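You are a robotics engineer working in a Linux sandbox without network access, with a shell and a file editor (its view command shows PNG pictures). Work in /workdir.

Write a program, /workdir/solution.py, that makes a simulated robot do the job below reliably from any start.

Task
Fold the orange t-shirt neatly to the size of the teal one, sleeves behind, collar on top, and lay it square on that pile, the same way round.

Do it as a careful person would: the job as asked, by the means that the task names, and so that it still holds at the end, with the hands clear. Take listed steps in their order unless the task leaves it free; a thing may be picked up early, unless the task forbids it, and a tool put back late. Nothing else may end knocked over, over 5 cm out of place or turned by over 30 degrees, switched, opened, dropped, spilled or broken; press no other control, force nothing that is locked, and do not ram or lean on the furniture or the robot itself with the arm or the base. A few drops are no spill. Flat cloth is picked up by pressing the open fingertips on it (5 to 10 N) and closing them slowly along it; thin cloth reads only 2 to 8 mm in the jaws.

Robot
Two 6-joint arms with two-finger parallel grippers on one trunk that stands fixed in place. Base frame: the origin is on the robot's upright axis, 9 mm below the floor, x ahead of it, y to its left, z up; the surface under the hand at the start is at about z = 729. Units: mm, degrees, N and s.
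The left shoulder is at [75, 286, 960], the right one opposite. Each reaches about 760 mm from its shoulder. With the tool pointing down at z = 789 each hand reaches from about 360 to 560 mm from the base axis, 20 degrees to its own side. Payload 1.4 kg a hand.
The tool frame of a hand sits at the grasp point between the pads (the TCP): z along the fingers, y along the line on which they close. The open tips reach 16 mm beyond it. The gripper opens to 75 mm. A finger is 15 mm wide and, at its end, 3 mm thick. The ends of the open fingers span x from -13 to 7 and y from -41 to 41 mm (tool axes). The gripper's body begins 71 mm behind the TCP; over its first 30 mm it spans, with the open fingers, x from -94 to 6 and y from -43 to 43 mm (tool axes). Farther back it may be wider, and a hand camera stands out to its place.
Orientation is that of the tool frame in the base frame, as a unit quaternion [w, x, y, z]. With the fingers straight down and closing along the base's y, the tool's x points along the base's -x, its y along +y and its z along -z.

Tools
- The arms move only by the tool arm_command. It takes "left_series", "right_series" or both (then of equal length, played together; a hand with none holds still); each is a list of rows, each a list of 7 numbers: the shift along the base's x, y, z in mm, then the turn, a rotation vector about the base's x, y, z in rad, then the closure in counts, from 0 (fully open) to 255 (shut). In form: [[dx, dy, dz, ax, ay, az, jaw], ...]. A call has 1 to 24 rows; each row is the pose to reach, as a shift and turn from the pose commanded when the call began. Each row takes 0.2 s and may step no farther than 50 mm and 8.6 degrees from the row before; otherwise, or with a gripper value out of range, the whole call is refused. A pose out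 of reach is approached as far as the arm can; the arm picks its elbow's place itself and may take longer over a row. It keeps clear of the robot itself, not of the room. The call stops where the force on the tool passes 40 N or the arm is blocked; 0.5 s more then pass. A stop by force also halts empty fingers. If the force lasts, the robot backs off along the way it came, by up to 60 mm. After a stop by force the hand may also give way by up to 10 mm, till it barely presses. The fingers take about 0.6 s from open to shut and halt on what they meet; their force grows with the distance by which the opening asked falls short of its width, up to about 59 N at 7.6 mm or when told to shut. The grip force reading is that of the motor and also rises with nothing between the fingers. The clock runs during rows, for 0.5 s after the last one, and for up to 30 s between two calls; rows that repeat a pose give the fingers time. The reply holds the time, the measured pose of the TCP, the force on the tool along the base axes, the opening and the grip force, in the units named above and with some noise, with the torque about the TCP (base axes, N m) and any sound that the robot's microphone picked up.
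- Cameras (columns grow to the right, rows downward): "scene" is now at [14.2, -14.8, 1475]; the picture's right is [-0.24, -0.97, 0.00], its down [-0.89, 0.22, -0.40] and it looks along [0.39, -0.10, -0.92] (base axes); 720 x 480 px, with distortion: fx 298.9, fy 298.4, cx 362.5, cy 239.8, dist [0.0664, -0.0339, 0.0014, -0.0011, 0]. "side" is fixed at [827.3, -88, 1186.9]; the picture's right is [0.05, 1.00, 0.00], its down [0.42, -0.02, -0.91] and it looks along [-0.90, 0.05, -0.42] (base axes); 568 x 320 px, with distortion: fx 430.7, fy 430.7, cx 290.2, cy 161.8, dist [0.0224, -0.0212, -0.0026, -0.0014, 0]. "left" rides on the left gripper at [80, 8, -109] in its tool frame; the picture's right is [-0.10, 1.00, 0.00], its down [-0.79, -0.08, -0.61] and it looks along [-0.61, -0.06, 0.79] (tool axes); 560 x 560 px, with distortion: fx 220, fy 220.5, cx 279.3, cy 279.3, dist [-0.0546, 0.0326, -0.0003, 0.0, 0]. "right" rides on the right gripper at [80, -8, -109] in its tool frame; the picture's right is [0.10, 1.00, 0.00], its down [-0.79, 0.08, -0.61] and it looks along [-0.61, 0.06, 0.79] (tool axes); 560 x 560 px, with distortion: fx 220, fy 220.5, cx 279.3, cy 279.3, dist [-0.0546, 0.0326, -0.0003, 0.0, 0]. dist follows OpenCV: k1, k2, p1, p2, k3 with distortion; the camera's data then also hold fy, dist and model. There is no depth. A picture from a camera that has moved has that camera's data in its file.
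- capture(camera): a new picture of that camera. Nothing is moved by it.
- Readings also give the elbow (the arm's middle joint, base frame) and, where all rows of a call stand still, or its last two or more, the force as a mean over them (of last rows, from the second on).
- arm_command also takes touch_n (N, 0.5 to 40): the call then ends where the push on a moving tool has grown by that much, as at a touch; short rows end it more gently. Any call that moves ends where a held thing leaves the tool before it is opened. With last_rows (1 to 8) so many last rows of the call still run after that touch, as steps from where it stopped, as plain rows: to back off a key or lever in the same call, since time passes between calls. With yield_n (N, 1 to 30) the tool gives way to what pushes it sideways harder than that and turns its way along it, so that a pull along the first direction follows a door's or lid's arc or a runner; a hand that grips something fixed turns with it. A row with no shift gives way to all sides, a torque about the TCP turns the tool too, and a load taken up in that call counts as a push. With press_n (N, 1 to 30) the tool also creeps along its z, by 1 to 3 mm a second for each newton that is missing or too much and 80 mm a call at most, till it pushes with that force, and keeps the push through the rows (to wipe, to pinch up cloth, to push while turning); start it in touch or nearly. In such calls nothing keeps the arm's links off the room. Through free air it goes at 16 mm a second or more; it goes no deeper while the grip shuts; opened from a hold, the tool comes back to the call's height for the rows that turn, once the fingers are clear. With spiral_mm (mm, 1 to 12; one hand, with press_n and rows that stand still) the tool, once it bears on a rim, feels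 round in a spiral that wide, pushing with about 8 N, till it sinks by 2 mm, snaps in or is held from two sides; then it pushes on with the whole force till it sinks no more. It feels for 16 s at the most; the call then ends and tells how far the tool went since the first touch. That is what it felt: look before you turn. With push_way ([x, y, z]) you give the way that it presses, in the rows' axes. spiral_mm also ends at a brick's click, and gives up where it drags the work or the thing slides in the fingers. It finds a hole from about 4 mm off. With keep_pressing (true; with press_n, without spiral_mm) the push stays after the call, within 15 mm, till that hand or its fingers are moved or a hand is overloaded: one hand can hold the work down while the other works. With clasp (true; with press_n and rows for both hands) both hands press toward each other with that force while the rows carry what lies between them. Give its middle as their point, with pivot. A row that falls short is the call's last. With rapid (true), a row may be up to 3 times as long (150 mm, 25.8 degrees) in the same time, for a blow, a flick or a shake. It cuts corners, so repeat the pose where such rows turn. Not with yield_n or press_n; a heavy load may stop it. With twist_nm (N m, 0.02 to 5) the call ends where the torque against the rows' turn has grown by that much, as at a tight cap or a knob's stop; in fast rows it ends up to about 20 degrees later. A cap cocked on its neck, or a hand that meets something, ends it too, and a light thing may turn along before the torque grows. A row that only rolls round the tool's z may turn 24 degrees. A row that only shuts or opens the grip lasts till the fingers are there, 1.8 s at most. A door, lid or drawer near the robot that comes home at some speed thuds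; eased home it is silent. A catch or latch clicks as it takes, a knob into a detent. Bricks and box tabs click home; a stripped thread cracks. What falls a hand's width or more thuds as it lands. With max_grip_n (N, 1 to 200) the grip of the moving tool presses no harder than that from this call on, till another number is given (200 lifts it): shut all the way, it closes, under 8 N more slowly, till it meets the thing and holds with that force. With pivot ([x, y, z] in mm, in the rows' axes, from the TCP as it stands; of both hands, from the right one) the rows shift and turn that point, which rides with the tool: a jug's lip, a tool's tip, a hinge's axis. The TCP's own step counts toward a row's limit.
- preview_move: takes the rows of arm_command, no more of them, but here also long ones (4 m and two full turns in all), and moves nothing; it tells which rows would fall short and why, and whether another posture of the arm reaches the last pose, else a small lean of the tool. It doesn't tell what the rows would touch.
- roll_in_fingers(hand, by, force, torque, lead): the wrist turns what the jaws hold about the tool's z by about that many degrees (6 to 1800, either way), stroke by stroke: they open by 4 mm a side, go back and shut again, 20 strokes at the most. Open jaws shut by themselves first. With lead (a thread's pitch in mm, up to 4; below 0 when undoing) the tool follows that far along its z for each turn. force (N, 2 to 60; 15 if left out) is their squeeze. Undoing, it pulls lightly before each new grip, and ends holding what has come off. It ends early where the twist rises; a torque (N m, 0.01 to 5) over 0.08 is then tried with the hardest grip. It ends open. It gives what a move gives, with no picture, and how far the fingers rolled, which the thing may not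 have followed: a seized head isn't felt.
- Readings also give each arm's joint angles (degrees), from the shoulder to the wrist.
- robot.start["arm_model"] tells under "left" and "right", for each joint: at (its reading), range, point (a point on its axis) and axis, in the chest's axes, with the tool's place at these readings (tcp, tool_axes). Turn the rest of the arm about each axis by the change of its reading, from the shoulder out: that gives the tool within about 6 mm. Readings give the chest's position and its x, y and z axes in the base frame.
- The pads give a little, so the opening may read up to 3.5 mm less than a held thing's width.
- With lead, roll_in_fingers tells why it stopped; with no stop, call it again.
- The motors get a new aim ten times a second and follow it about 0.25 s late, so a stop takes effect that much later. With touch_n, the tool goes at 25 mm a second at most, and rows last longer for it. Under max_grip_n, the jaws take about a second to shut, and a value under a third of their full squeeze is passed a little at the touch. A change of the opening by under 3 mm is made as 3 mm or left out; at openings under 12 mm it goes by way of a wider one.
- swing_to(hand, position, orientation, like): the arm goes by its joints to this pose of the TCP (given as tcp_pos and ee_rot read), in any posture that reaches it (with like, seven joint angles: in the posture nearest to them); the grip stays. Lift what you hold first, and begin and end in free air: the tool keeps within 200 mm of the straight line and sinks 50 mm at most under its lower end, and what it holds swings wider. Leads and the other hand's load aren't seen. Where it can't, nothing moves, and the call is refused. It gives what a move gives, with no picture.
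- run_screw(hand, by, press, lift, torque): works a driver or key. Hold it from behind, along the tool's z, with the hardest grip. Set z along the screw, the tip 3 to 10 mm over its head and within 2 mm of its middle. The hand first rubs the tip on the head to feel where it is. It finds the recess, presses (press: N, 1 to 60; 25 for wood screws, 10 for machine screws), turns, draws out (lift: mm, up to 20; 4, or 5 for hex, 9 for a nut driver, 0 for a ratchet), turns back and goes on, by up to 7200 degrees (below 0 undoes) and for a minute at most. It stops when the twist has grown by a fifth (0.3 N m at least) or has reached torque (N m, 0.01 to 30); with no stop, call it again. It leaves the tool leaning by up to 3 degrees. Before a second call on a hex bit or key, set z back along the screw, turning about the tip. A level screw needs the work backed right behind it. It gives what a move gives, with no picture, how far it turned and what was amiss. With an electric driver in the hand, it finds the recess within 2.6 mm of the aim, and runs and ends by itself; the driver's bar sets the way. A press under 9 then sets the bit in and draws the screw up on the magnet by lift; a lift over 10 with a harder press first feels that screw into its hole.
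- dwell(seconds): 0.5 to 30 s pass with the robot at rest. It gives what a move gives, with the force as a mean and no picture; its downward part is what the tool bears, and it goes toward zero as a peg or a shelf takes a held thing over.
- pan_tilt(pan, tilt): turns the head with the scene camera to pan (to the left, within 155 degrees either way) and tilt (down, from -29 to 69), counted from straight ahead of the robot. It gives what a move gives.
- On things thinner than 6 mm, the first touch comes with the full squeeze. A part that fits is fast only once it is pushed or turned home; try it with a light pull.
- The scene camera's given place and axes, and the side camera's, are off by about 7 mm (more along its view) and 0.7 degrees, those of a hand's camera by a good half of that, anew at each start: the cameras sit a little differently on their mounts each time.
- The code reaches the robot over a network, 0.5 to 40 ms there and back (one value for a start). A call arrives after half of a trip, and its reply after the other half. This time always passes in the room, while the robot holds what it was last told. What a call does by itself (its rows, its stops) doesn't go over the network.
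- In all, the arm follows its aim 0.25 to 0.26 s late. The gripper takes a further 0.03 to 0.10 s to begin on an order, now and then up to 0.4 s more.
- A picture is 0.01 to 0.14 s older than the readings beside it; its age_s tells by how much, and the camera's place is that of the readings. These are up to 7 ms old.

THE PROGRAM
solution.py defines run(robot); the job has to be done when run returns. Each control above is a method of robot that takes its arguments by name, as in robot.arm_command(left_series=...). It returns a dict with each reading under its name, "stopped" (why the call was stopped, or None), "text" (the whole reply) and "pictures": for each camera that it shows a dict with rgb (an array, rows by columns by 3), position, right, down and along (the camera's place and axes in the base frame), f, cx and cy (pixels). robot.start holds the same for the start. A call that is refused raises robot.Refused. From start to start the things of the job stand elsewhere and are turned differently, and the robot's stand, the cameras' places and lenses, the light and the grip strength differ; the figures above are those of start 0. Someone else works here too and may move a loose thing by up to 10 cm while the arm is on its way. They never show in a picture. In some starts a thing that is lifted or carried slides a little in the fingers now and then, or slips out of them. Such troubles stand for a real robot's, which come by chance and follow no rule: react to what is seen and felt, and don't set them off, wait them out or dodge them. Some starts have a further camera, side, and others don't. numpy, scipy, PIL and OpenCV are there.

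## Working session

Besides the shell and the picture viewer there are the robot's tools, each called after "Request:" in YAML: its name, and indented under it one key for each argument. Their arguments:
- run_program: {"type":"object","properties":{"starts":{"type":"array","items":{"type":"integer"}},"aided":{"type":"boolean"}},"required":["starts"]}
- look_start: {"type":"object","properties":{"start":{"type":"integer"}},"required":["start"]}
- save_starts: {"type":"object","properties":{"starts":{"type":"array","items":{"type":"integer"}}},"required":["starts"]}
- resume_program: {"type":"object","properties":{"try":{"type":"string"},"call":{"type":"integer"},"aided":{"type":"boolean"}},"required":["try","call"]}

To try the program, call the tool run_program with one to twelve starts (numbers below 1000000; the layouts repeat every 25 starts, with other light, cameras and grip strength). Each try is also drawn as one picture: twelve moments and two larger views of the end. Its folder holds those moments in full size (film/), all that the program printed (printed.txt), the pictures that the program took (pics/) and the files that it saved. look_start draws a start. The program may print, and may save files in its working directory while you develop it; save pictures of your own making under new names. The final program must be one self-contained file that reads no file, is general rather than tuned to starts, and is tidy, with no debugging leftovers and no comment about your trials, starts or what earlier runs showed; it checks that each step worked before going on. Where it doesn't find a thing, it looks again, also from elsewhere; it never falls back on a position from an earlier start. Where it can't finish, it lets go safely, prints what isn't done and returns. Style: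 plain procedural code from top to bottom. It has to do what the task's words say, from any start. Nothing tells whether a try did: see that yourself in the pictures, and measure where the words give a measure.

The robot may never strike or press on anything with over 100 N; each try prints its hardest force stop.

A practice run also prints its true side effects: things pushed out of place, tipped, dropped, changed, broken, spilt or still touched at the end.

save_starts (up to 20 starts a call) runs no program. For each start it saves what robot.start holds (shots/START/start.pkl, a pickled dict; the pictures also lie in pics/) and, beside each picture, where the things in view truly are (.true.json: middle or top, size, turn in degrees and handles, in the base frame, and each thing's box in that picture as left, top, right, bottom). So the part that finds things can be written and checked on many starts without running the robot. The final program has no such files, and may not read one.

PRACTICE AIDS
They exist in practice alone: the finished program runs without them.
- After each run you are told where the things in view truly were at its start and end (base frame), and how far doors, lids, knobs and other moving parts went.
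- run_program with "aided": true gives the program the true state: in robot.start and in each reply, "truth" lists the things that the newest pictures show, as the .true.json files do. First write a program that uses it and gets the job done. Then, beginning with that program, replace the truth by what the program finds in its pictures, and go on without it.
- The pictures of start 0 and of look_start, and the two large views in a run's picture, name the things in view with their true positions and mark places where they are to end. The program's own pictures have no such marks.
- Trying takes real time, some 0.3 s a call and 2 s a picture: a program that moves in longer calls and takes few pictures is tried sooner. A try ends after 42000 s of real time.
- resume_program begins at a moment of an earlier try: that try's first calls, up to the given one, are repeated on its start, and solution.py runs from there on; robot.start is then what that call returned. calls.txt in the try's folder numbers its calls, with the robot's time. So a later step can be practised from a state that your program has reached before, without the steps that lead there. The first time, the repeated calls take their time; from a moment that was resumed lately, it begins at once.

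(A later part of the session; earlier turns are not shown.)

```bash
cd /workdir/dev; ls -la; wc -l [a-f]_*.py x_*.py
```

```text
total 268
drwxr-xr-x 3 agent agent  4096 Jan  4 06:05 .
drwxr-xr-x 8 agent agent  4096 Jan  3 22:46 ..
-rw-r--r-- 1 agent agent  3555 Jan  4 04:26 S.py
-rw-r--r-- 1 agent agent 10577 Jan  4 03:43 a_motion.py
-rw-r--r-- 1 agent agent 12303 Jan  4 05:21 b_vision.py
-rwxr-xr-x 1 agent agent   176 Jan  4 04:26 build.sh
-rw-r--r-- 1 agent agent 11332 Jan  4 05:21 c_hands.py
-rw-r--r-- 1 agent agent  1641 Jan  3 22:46 common.py
-rw-r--r-- 1 agent agent  9682 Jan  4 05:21 d_steps.py
-rw-r--r-- 1 agent agent  2404 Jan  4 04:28 dbg.py
-rw-r--r-- 1 agent agent 16812 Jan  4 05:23 e_fold.py
-rw-r--r-- 1 agent agent   693 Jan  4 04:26 edit.py
-rwxr-xr-x 1 agent agent   281 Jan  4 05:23 f2.sh
-rw-r--r-- 1 agent agent  1896 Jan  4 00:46 fake.py
-rw-r--r-- 1 agent agent  2974 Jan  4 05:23 fake2.py
-rw-r--r-- 1 agent agent   843 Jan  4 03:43 g1.py
-rw-r--r-- 1 agent agent  1588 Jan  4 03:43 g2.py
-rwxr-xr-x 1 agent agent   281 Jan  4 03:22 last.sh
-rw-r--r-- 1 agent agent   772 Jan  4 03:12 lay.py
-rw-r--r-- 1 agent agent  3366 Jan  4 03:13 layouts.pkl
-rwxr-xr-x 1 agent agent   310 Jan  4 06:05 lg.sh
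-rw-r--r-- 1 agent agent   272 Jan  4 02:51 mkres.py
drwxr-xr-x 2 agent agent  4096 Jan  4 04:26 old
-rw-r--r-- 1 agent agent   872 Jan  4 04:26 p1.py
-rw-r--r-- 1 agent agent  1093 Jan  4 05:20 p2.py
-rw-r--r-- 1 agent agent  1125 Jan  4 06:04 pl.py
-rw-r--r-- 1 agent agent   298 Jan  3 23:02 quiet.py
-rw-r--r-- 1 agent agent  1953 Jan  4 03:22 seq.py
-rw-r--r-- 1 agent agent   506 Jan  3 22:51 show.py
-rw-r--r-- 1 agent agent   845 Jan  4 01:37 steps.py
-rw-r--r-- 1 agent agent  1244 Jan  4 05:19 sum.py
-rw-r--r-- 1 agent agent   621 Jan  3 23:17 tv.py
-rw-r--r-- 1 agent agent  1116 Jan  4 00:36 v1.py
-rw-r--r-- 1 agent agent   538 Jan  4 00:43 v2.py
-rw-r--r-- 1 agent agent   636 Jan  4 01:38 v3.py
-rw-r--r-- 1 agent agent   452 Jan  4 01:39 v4.py
-rw-r--r-- 1 agent agent   649 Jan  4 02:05 v5.py
-rw-r--r-- 1 agent agent   937 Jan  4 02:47 v6.py
-rw-r--r-- 1 agent agent   665 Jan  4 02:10 v7.py
-rw-r--r-- 1 agent agent   901 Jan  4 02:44 v8.py
-rw-r--r-- 1 agent agent   415 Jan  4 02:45 v9.py
-rw-r--r-- 1 agent agent  2446 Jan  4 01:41 x_fling.py
-rw-r--r-- 1 agent agent   789 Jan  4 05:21 x_full.py
-rw-r--r-- 1 agent agent  1839 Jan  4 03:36 x_guard.py
-rw-r--r-- 1 agent agent  1931 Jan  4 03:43 x_h4.py
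-rw-r--r-- 1 agent agent   585 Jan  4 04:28 x_head.py
-rw-r--r-- 1 agent agent   164 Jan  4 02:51 x_job.py
-rw-r--r-- 1 agent agent  1617 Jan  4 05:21 x_res.py
-rw-r--r-- 1 agent agent  1347 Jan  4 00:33 x_survey.py
-rw-r--r-- 1 agent agent  1093 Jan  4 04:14 x_t.py
-rw-r--r-- 1 agent agent    17 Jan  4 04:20 x_v.py
-rw-r--r-- 1 agent agent  1498 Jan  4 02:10 x_y.py
  231 a_motion.py
  250 b_vision.py
  226 c_hands.py
  194 d_steps.py
  317 e_fold.py
   45 x_fling.py
   19 x_full.py
   27 x_guard.py
   28 x_h4.py
   14 x_head.py
    2 x_job.py
   31 x_res.py
   23 x_survey.py
   17 x_t.py
    1 x_v.py
   29 x_y.py
 1454 total
```

View /workdir/tmp/m.png

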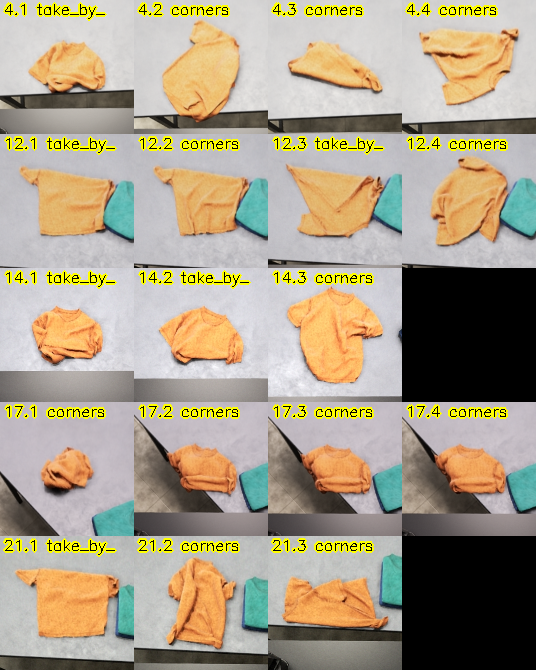

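```bash
cd /workdir/dev; cat a_motion.py b_vision.py
```

```text
"""Folds the orange t-shirt and lays it on the pile of folded shirts.

Lengths are in mm, angles in degrees, places in the robot's base frame.
"""
import itertools

import cv2
import numpy as np
from scipy import ndimage
from scipy.optimize import least_squares
from scipy.spatial.transform import Rotation

# ---------------------------------------------------------------- the robot

HANDS = ("left", "right")
SIDE = {"left": 1.0, "right": -1.0}
OTHER = {"left": "right", "right": "left"}
UP = np.array([0.0, 0.0, 1.0])
BASE = {"left": np.array([60.0, 300.0, 960.0]), "right": np.array([60.0, -300.0, 960.0])}
SHOULDER_OUT, UPPER_ARM, FOREARM, FOREARM_BEND = 20.0, 264.0, 252.3, 13.76
WRIST, TOOL, TOOL_OFFSET = 74.0, 166.3, 44.0
JOINT_LOW = np.array([-140.0, -85.0, 28.0, -86.0, -84.0, -115.0])
JOINT_HIGH = np.array([140.0, 115.0, 165.0, 86.0, 84.0, 115.0])
TIP = np.array([-3.0, 0.0, 13.0])  # middle of the fingertips, in tool axes
# The hand's bulk as balls (x, y, z in tool axes, radius): fingers, body, wrist, camera.
HAND_BALLS = np.array([[0, 0, -10, 14], [-15, 0, -45, 30], [-44, 0, -85, 52], [-44, 0, -125, 36],
                       [-44, 0, -170, 48], [80, 0, -109, 24], [30, 0, -100, 12]], float)
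ARM_BALLS = np.array([[-140], [-70], [0], [70], [130], [190], [252]], float)  # their distances from the elbow
# Round each ball of hand and arm, the room that the other arm's balls must keep out of.
GUARD_RADII = np.array([28, 44, 62, 52, 84, 24, 12, 62, 80, 76, 72, 64, 58, 64], float)
SHELF_MIDDLE = np.array([-50.0, 0.0, 863.0])  # the shelf that carries the arms
SHELF_HALF = np.array([200.0, 420.0, 30.0])


# ---------------------------------------------------------------- geometry

def unit(v):
    return v / (np.linalg.norm(v, axis=-1, keepdims=True) + 1e-12)


def wrap(angle):
    return (angle + 180.0) % 360.0 - 180.0


def heading(v):
    return np.degrees(np.arctan2(v[..., 1], v[..., 0]))


def way(angle):
    return np.stack([np.cos(np.radians(angle)), np.sin(np.radians(angle))], -1)


def at(xy, z):
    return np.array([xy[0], xy[1], z], float)


def over(value, limit=0.0):
    return np.maximum(0.0, value - limit)


def placed(points, pose):
    """Points (to the left, ahead) of a frame (x, y, heading), as places on the table."""
    points, pose = np.asarray(points, float), np.asarray(pose, float)
    return (pose[..., :2] + points[..., :1] * way(pose[..., 2] + 90)
            + points[..., 1:2] * way(pose[..., 2]))


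def local(places, pose):
    """The reverse of placed."""
    return (places - pose[:2]) @ np.stack([way(pose[2] + 90), way(pose[2])], -1)


def angle_between(rots, others):
    """The turn from each orientation of one stack to each of another."""
    trace = rots.reshape(-1, 9) @ others.reshape(-1, 9).T
    return np.degrees(np.arccos(np.clip((trace - 1) / 2, -1, 1)))


def turned(axis, angle):
    return Rotation.from_rotvec(np.multiply.outer(angle, axis), degrees=True).as_matrix()


def tool_rot(yaw, lean=0.0, bank=0.0):
    """Fingers down, the back of the hand facing yaw; the tips lean that way, and bank to its left."""
    yaw, lean, bank = np.broadcast_arrays(yaw, lean, bank)
    angles = np.stack([yaw, 180.0 - lean, -bank], -1).reshape(-1, 3)
    return Rotation.from_euler("ZYX", angles, degrees=True).as_matrix().reshape(yaw.shape + (3, 3))


def joints_for(hand, pos, rot):
    """Joint angles for a stack of tool poses; beyond reach the elbow angle leaves its range."""
    x, z = rot[..., 0], rot[..., 2]
    wrist = pos - TOOL * z - TOOL_OFFSET * x - BASE[hand]
    yaw = np.arctan2(wrist[..., 1], wrist[..., 0])
    out = np.stack([np.cos(yaw), np.sin(yaw), 0 * yaw], -1)
    pitch = np.arctan2((z * out).sum(-1), z[..., 2]) % (2 * np.pi)
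    bank = np.arcsin(np.clip((z * np.cross(UP, out)).sum(-1), -1, 1))
    r = np.hypot(wrist[..., 0], wrist[..., 1]) - SHOULDER_OUT - WRIST * np.sin(pitch)
    h = wrist[..., 2] - WRIST * np.cos(pitch)
    c = (r * r + h * h - UPPER_ARM ** 2 - FOREARM ** 2) / (2 * UPPER_ARM * FOREARM)
    bend = np.arccos(np.clip(c, -1, 1)) - over(c, 1)
    shoulder = np.arctan2(r, h) - np.arctan2(FOREARM * np.sin(bend), UPPER_ARM + FOREARM * np.cos(bend))
    elbow = bend + np.radians(FOREARM_BEND)
    x0 = np.cos(pitch)[..., None] * out - np.sin(pitch)[..., None] * UP
    roll = np.arctan2((np.cross(x0, x) * z).sum(-1), (x0 * x).sum(-1))
    return np.degrees(np.stack([yaw, shoulder, elbow, pitch - shoulder - elbow, bank, roll], -1))


def pose_for(hand, joints):
    """The tool pose at these joint angles."""
    yaw, shoulder, elbow, flex, bank, roll = np.radians(joints)
    out = np.array([np.cos(yaw), np.sin(yaw), 0])
    pitch = shoulder + elbow + flex
    slopes = np.array([shoulder, shoulder + elbow - np.radians(FOREARM_BEND), pitch, pitch + np.pi / 2])
    upper, fore, link, x0 = np.outer(np.sin(slopes), out) + np.outer(np.cos(slopes), UP)
    wrist = BASE[hand] + SHOULDER_OUT * out + UPPER_ARM * upper + FOREARM * fore + WRIST * link
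    z = np.cos(bank) * link + np.sin(bank) * np.cross(UP, out)
    x = np.cos(roll) * x0 + np.sin(roll) * np.cross(z, x0)
    return wrist + TOOL * z + TOOL_OFFSET * x, np.stack([x, np.cross(z, x), z], -1)


def joint_room(hand, pos, rot):
    """How far the tightest joint is from its end."""
    joints = joints_for(hand, pos, rot)
    return np.minimum(joints - JOINT_LOW, JOINT_HIGH - joints).min(-1)


def ball_places(pos, rot):
    return pos[..., None, :] + np.einsum("...ij,kj->...ki", rot, HAND_BALLS[:, :3])


def arm_balls(hand, pos, rot):
    """The places of the balls that stand for the hand and the arm."""
    yaw, shoulder, elbow = np.moveaxis(np.radians(joints_for(hand, pos, rot)[..., :3, None, None]), -3, 0)
    out = np.cos(yaw) * [1, 0, 0] + np.sin(yaw) * [0, 1, 0]
    upper, fore = (np.sin(slope) * out + np.cos(slope) * UP
                   for slope in (shoulder, shoulder + elbow - np.radians(FOREARM_BEND)))
    arm = BASE[hand] + SHOULDER_OUT * out + (UPPER_ARM - over(-ARM_BALLS)) * upper + over(ARM_BALLS) * fore
    return np.concatenate([ball_places(pos, rot), arm], -2)


def room_between(balls, others):
    """The clearance between two arms, or between those of two stacks."""
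    squares = ((balls ** 2).sum(-1)[..., None] + (others ** 2).sum(-1)[..., None, :]
               - 2 * balls @ np.swapaxes(others, -1, -2))
    return (np.sqrt(over(squares)) - GUARD_RADII[:, None] - GUARD_RADII).min((-2, -1))


# ---------------------------------------------------------------- moving the arms
# A stance is (place of the TCP, orientation, opening). job["aim"] holds each hand's commanded one.

def measured(job, hand):
    w, x, y, z = job["reply"][hand + "_ee_rot"]
    return np.array(job["reply"][hand + "_tcp_pos"], float), Rotation.from_quat([x, y, z, w]).as_matrix()


def tip_of(stance):
    return stance[0] + stance[1] @ TIP


def stance_at(tip, rot, gap):
    return tip - rot @ TIP, rot, gap


def rows_needed(start, goal, step, turn):
    share = max(np.linalg.norm(goal[0] - start[0]) / step, angle_between(start[1], goal[1]).item() / turn)
    return max(1, int(np.ceil(share)))


def line(start, goal, rows):
    """Evenly spaced stances that lead from one stance to another."""
    turn = Rotation.from_matrix(goal[1] @ start[1].T).as_rotvec()
    return [(start[0] + (goal[0] - start[0]) * s, Rotation.from_rotvec(turn * s).as_matrix() @ start[1], goal[2])
            for s in np.arange(1, rows + 1) / rows]


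def play(job, paths):
    """Takes the hands through equally long lists of stances. False if the robot stopped on the way."""
    rows = {hand: [job["aim"][hand]] for hand in paths}
    for goals in zip(*paths.values()):
        count = max(rows_needed(rows[hand][-1], goal, 125, 22) for hand, goal in zip(paths, goals))
        for hand, goal in zip(paths, goals):
            rows[hand] += line(rows[hand][-1], goal, count)
    series = {}
    for hand, (first, *rest) in rows.items():
        series[hand + "_series"] = [
            np.r_[pos - first[0], Rotation.from_matrix(rot @ first[1].T).as_rotvec(),
                  np.clip(255 * (1 - gap / 75), 0, 255)].tolist() for pos, rot, gap in rest[:24]]
    reply = job["reply"] = job["robot"].arm_command(**series, rapid=True)
    job["aim"].update({hand: path[:25][-1] for hand, path in rows.items()})
    miss = max(np.linalg.norm(measured(job, hand)[0] - job["aim"][hand][0]) for hand in rows)
    if reply["stopped"] or ("out of reach" in reply["text"] and miss > 40):
        job["aim"].update({hand: (*measured(job, hand), job["aim"][hand][2]) for hand in rows})
        job["adrift"].update(rows)
        return False
    rest = {hand: path[25:] for hand, path in rows.items() if len(path) > 25}
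    return not rest or play(job, rest)


def set_gap(job, hands, gap):
    return play(job, {hand: [(*job["aim"][hand][:2], gap)] for hand in hands})


def travel(job, goals):
    """Moves through free air, by the joints, to a stance for each hand."""
    starts = {hand: joints_for(hand, *job["aim"][hand][:2]) for hand in HANDS}
    changes = {hand: joints_for(hand, *goals.get(hand, job["aim"][hand])[:2]) - starts[hand] for hand in HANDS}
    count = 1 + int(max(np.linalg.norm(change / [12, 12, 12, 18, 18, 20]) for change in changes.values()))
    shares = np.arange(1, count + 1)[:, None] / count
    choices = []
    for leads in itertools.product((0, 1, -1), repeat=2):  # an arm may swing round early or late
        paths = {hand: [pose_for(hand, starts[hand] + share * changes[hand])
                        for share in shares + shares * (1 - shares) * [lead, 0, 0, 0, 0, 0]]
                 for hand, lead in zip(HANDS, leads)}
        room = room_between(*(arm_balls(hand, *map(np.array, zip(*paths[hand]))) for hand in HANDS))
        choices.append((over(15, room).sum(), paths))
    paths = min(choices, key=lambda choice: choice[0])[1]
    return play(job, {hand: [(*pose, goals[hand][2]) for pose in paths[hand]] for hand in goals})


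def park(job):
    """Takes the open hands out of the scene camera's view of the table."""
    goals = {hand: (*pose_for(hand, [SIDE[hand] * 62, 0, 100, 70, 0, 0]), job["aim"][hand][2])
             for hand in HANDS if job["aim"][hand][2] > 0}
    if not travel(job, goals):
        travel(job, goals)
    for hand in sorted(job["adrift"] & set(goals)):
        x, y, z, w = Rotation.from_matrix(goals[hand][1]).as_quat().tolist()
        job["reply"] = job["robot"].swing_to(hand=hand, position=goals[hand][0].tolist(), orientation=[w, x, y, z])
        job["aim"][hand] = goals[hand]
        job["adrift"].remove(hand)


# ---------------------------------------------------------------- seeing
# Pictures are redrawn as plan views: GRID holds the place on the table of each of their cells.

CELL = 2.0
CORNER = np.array([-200.0, -1000.0])
GRID = CORNER + CELL * np.stack(np.meshgrid(np.arange(750), np.arange(1000)), -1)


def project(picture, points):
    """The pixels at which a camera sees these points."""
    d = np.asarray(points, float) - picture["position"]
    depth = np.maximum(d @ picture["along"], 1e-3)
    x, y = d @ picture["right"] / depth, d @ picture["down"] / depth
    k1, k2, p1, p2, k3 = picture.get("dist", np.zeros(5))
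    r2 = x * x + y * y
    radial = 1 + k1 * r2 + k2 * r2 ** 2 + k3 * r2 ** 3
    u = x * radial + 2 * p1 * x * y + p2 * (r2 + 2 * x * x)
    v = y * radial + p1 * (r2 + 2 * y * y) + 2 * p2 * x * y
    pixels = np.stack([picture["f"] * u + picture["cx"], picture.get("fy", picture["f"]) * v + picture["cy"]], -1)
    pixels[r2 > 2.6] = -1000
    return pixels


def resample(picture, places, height):
    """The colours that the picture shows at a grid of places on a level plane."""
    pixels = project(picture, np.dstack([places, np.full(places.shape[:2], height)])).astype(np.float32)
    return cv2.remap(picture["rgb"], pixels[..., 0], pixels[..., 1], cv2.INTER_LINEAR).astype(np.float32)


def corrected(picture, fix):
    """The picture with its camera shifted and turned by fix, given in the camera's own axes."""
    axes = np.stack([picture["right"], picture["down"], picture["along"]], -1)
    right, down, along = (axes @ Rotation.from_rotvec(fix[3:6], degrees=True).as_matrix()).T
    return dict(picture, position=picture["position"] + axes @ fix[:3], right=right, down=down, along=along)


def look(job):
    return corrected(job["robot"].capture(camera="scene")["pictures"]["scene"], job["camera_fix"])


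def find_fingertip(picture, pos, rot, side):
    """Where one open fingertip should be, the pixel at which it shows, and how clearly it does."""
    tip = pos + rot @ [5, side * 39, 15]
    end, root = project(picture, [tip, pos + rot @ [-12, side * 43, -25]])
    along = unit(end - root)
    back = -np.arange(1.0, 7.0)
    flank = 2 - back / 4
    probes = (np.outer(np.r_[back, back, back, 1.5, 2.5], along)
              + np.outer(np.r_[0 * back, flank, -flank, 0, 0], [-along[1], along[0]]))
    shifts = np.arange(-15, 15.1, 0.5)
    tries = end + np.stack(np.meshgrid(shifts, shifts), -1).reshape(-1, 2)
    light = np.log(picture["rgb"].max(-1).astype(np.float32) + 25)
    seen = ndimage.map_coordinates(light, (tries[:, None] + probes).T[::-1], order=1, mode="nearest")
    finger, one_side, other_side, beyond = np.split(seen, [6, 12, 18])
    score = (np.minimum(one_side, other_side) - finger).mean(0) + beyond.min(0) - finger[:2].mean(0)
    return tip, tries[score.argmax()], score.max()


def is_orange(rgb):
    red, green, blue = np.moveaxis(rgb, -1, 0)
    return (red - blue > 0.2 * (red + blue + 20)) & (red > 1.08 * green)


def is_teal(rgb):
    red, green, blue = np.moveaxis(rgb, -1, 0)
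    return (green - red > 0.12 * (green + red + 20)) & (abs(green - blue) < 0.55 * (green - red)) & (green > 90)


def behind_shelf(picture, places, height):
    """Which places the shelf hides from the scene camera, with a margin."""
    eye = picture["position"]
    share = (eye[2] - SHELF_MIDDLE[2] - SHELF_HALF[2]) / (eye[2] - height)
    return (abs(eye[:2] + share * (places - eye[:2]) - SHELF_MIDDLE[:2]) < SHELF_HALF[:2] + 22).all(-1)


def largest_outline(mask, least_area):
    contours = cv2.findContours(mask.astype(np.uint8), cv2.RETR_EXTERNAL, cv2.CHAIN_APPROX_NONE)[0]
    contours = [c for c in contours if cv2.contourArea(c) * CELL ** 2 > least_area]
    return CORNER + CELL * max(contours, key=cv2.contourArea)[:, 0] if contours else None


def distance_to(points, polygon):
    """How far each point is from the polygon's edge."""
    edges = np.roll(polygon, -1, 0) - polygon
    offsets = points[:, None] - polygon
    share = np.clip((offsets * edges).sum(-1) / ((edges ** 2).sum(-1) + 1e-9), 0, 1)
    return np.linalg.norm(offsets - share[..., None] * edges, axis=-1).min(1)


def outside_box(places, pose, size):
    """How far places lie outside a rectangle about a pose; negative inside it."""
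    beyond = abs(local(places, pose)) - np.asarray(size) / 2
    return np.linalg.norm(over(beyond), axis=-1) - over(-beyond.max(-1))


def mirrored(half):
    half = np.array(half, float)
    return np.vstack([half, half[::-1] * [-1, 1]])


TABLE_SIZE = (1275.0, 700.0)
PILE_HEIGHT = 42.0
PILE_SIZE = np.array([184.0, 222.0])
FOLDED_SHAPE = mirrored([(45, -111), (81, -106), (87, -40), (88, 76), (82, 86), (61, 93), (49, 103), (39, 96), (15, 92)])


def find_pile(job, picture):
    """The pile's pose (its middle and the heading of its collar), or None. Once known, it may be partly covered."""
    height = job["table_z"] + PILE_HEIGHT - 8
    view = resample(picture, GRID, height)
    outline = largest_outline(is_teal(view), 5000)
    if outline is None:
        return None
    columns, rows = np.round((outline - CORNER) / CELL).astype(int).T
    covered = cv2.dilate(cv2.erode(is_orange(view).astype(np.uint8), np.ones((5, 5))), np.ones((15, 15)))
    edge = outline[~behind_shelf(picture, outline, height) & (covered[rows, columns] == 0)][::2]
    if len(edge) < 40:
        return None
    known = job["pile"]

    def misses(pose):
        change = [] if known is None else (pose - known) / [40, 40, 3]
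        return np.r_[distance_to(local(edge, pose), FOLDED_SHAPE), change]

    guesses = [np.r_[edge.mean(0) - shift * way(angle), angle if known is None else known[2]]
               for angle in range(0, 360, 30) for shift in (0, 60)]
    best = min((least_squares(misses, guess, loss="cauchy", f_scale=3, max_nfev=30) for guess in guesses),
               key=lambda fit: fit.cost)
    return np.r_[best.x[:2], wrap(best.x[2])] if np.percentile(best.fun, 75) < 8 else None


def find_table(job, picture):
    """The pose of the table-sized rectangle that best covers the plain surface round the pile."""
    steps = 8.0 * np.arange(-170, 171)
    offsets = np.stack(np.meshgrid(steps, steps), -1)
    places = job["pile"][:2] + offsets
    view = resample(dict(picture, rgb=cv2.GaussianBlur(picture["rgb"], (0, 0), 1.5)), places, job["table_z"])
    seen = view.any(-1) & ~behind_shelf(picture, places, job["table_z"])
    light = np.log(view + 20)
    tint = light - light.mean(-1, keepdims=True)
    near_pile = seen & ~is_orange(view) & (abs(outside_box(places, job["pile"], PILE_SIZE) - 90) < 40)
    off_tint = np.linalg.norm(tint - np.median(tint[near_pile], 0), axis=-1)
    grain = ndimage.uniform_filter(np.hypot(*np.gradient(light.mean(-1))), 3)
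    plain = np.exp(-(off_tint / 0.05) ** 2 - (grain / 0.03) ** 2)
    plain = np.where(seen, plain, 0.4).astype(np.float32)
    best_score, best_pose = -1.0, None
    for angle in np.arange(-90, 90, 1.0):
        cells = ((placed(offsets, [0, 0, angle]) - steps[0]) / 8).astype(np.float32)
        score = cv2.blur(cv2.remap(plain, cells[..., 0], cells[..., 1], cv2.INTER_LINEAR),
                         [round(size / 8) for size in TABLE_SIZE], borderType=cv2.BORDER_CONSTANT)
        if score.max() > best_score:
            middle = placed(offsets.reshape(-1, 2)[score.argmax()], np.r_[job["pile"][:2], angle])
            best_score, best_pose = score.max(), np.r_[middle, angle]
    return best_pose


def find_shirt(job, picture, height=6.0):
    """The outline of the orange shirt, taken to lie this high over the table, or None."""
    on_table = outside_box(GRID, job["table"], TABLE_SIZE) < 15
    mask = is_orange(resample(picture, GRID, job["table_z"] + height)) & on_table
    return largest_outline(ndimage.binary_opening(mask, np.ones((2, 2))), 3000)


# The flat shirt: u to the left of its middle line, v up from the hem.
SHIRT_LENGTH, SHIRT_WIDTH = 428.0, 302.0
NECK_MARKS = mirrored([(6, -12), (18, -11), (29, -9), (39, -4), (47, 0), (54, -7), (62, -15), (76, -19), (92, -23),
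                       (108, -27)])


def find_neck(outline, expected, marks=NECK_MARKS):
    """The pose between the two points of the collar, near the expected one; their distance; and the misfit."""
    polygon = cv2.approxPolyDP(outline.astype(np.float32), 1.2, True)[:, 0]

    def misses(guess):
        widening, left_slope, right_slope = guess[3:]
        u, v = marks.T
        points = np.c_[u + widening * np.clip(u / 47, -1, 1), v + (left_slope * over(u, 60) + right_slope * over(-u, 60)) / 50]
        return np.r_[distance_to(placed(points, guess), polygon), guess[3:] / 3, (guess[2] - expected[2]) / 4,
                     np.full(4, local(guess[:2], expected)[0] / 16)]

    guesses = [np.r_[placed([u, edge_along(outline, expected, u, True) + 10], expected), expected[2], 0, 0, 0]
               for u in range(-45, 46, 15)]
    best = min((least_squares(misses, guess, loss="soft_l1", f_scale=3, max_nfev=30) for guess in guesses),
               key=lambda fit: fit.cost)
    return best.x[:3], 94 + 2 * best.x[3], best.cost


def collar_mark(picture, neck, height):
    """How clearly the deep seam of the front collar shows below the pose between the collar's points."""
    across, down = np.meshgrid(np.arange(-100.0, 101, 2), np.arange(0.0, 141, 2))
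    light = np.log(resample(picture, placed(np.dstack([across, -down]), neck), height).sum(-1) + 10)
    dark = cv2.GaussianBlur(light, (0, 0), 2.5) - cv2.GaussianBlur(light, (0, 0), 1)
    dark = np.tanh(dark / (3 * np.median(abs(dark[15:, 20:-20])) + 1e-4))
    marks = []
    for width, depth in itertools.product((19, 21, 23, 25), (18, 24, 30)):
        seam = np.zeros((19, 51), np.float32)
        cv2.ellipse(seam, (25, 18 - depth), (width, depth), 0, 0, 180, 1.0)
        marks.append(cv2.matchTemplate(dark, seam / seam.sum(), cv2.TM_CCORR)[10:26, 19:32].max())
    return max(marks)


def find_corners(outline):
    """The outline's outward corners and, for each, the direction that leads into the cloth."""
    ahead, behind = (unit(np.roll(outline, shift, 0) - outline) for shift in (14, -14))
    sharpness = ndimage.gaussian_filter1d((ahead * behind).sum(-1), 1.5, mode="wrap")
    inward = unit(ahead + behind)
    peaks = (sharpness > -0.72) & (sharpness == ndimage.maximum_filter1d(sharpness, 17, mode="wrap"))
    return [(outline[k], inward[k]) for k in np.flatnonzero(peaks)
            if depth_in(outline, outline[k] + 8 * inward[k]) > 0]


def depth_in(outline, place):
    return cv2.pointPolygonTest(outline.astype(np.float32), place.tolist(), True)


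HEM_MARKS = mirrored([(20, 0), (60, 0), (100, 0), (149, 55), (149, 90), (149, 125), (149, 160)])


def find_hem(outline):
    """The pose of the hem's middle, if the shirt's lower part lies open; or None."""
    polygon = cv2.approxPolyDP(outline.astype(np.float32), 1.5, True)[:, 0]

    def misses(guess):
        shear, narrowing = guess[3:]
        marks = HEM_MARKS @ [[1 - narrowing, shear], [0, 1]] - [0, 170]
        u, v = (local(outline[::8], guess) + [0, 170]).T
        jutting = np.minimum(over(np.maximum(abs(u) - 155, shear * u - v - 8)), over(170, v))
        return np.r_[distance_to(placed(marks, guess), polygon), 25 * shear, 120 * narrowing, jutting / 3]

    fits = [least_squares(misses, np.r_[placed([0, shift], np.r_[outline.mean(0), angle]), angle, 0, 0],
                          loss="soft_l1", f_scale=7, max_nfev=30, x_scale=[1, 1, 0.4, 0.01, 0.01])
            for angle in range(0, 360, 30) for shift in (-40, 10)]
    best = min(fits, key=lambda fit: fit.cost)
    return np.r_[placed([0, -170], best.x), wrap(best.x[2])] if best.cost < 220 else None


def edge_along(outline, pose, u, far):
    """Where the line at u of this frame meets the outline at its near or far end (as v)."""
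    points = local(outline, pose)
    crossing = points[abs(points[:, 0] - u) < abs(points[:, 0] - u).min() + 3, 1]
    return crossing.max() if far else crossing.min()


def sides_at(outline, pose, levels):
    """The right and left edge (as u) of the outline at each level v of this frame."""
    u, v = local(outline, pose).T
    bands = [u[abs(v - level) < abs(v - level).min() + 4] for level in levels]
    return np.array([(band.min(), band.max()) for band in bands])
```

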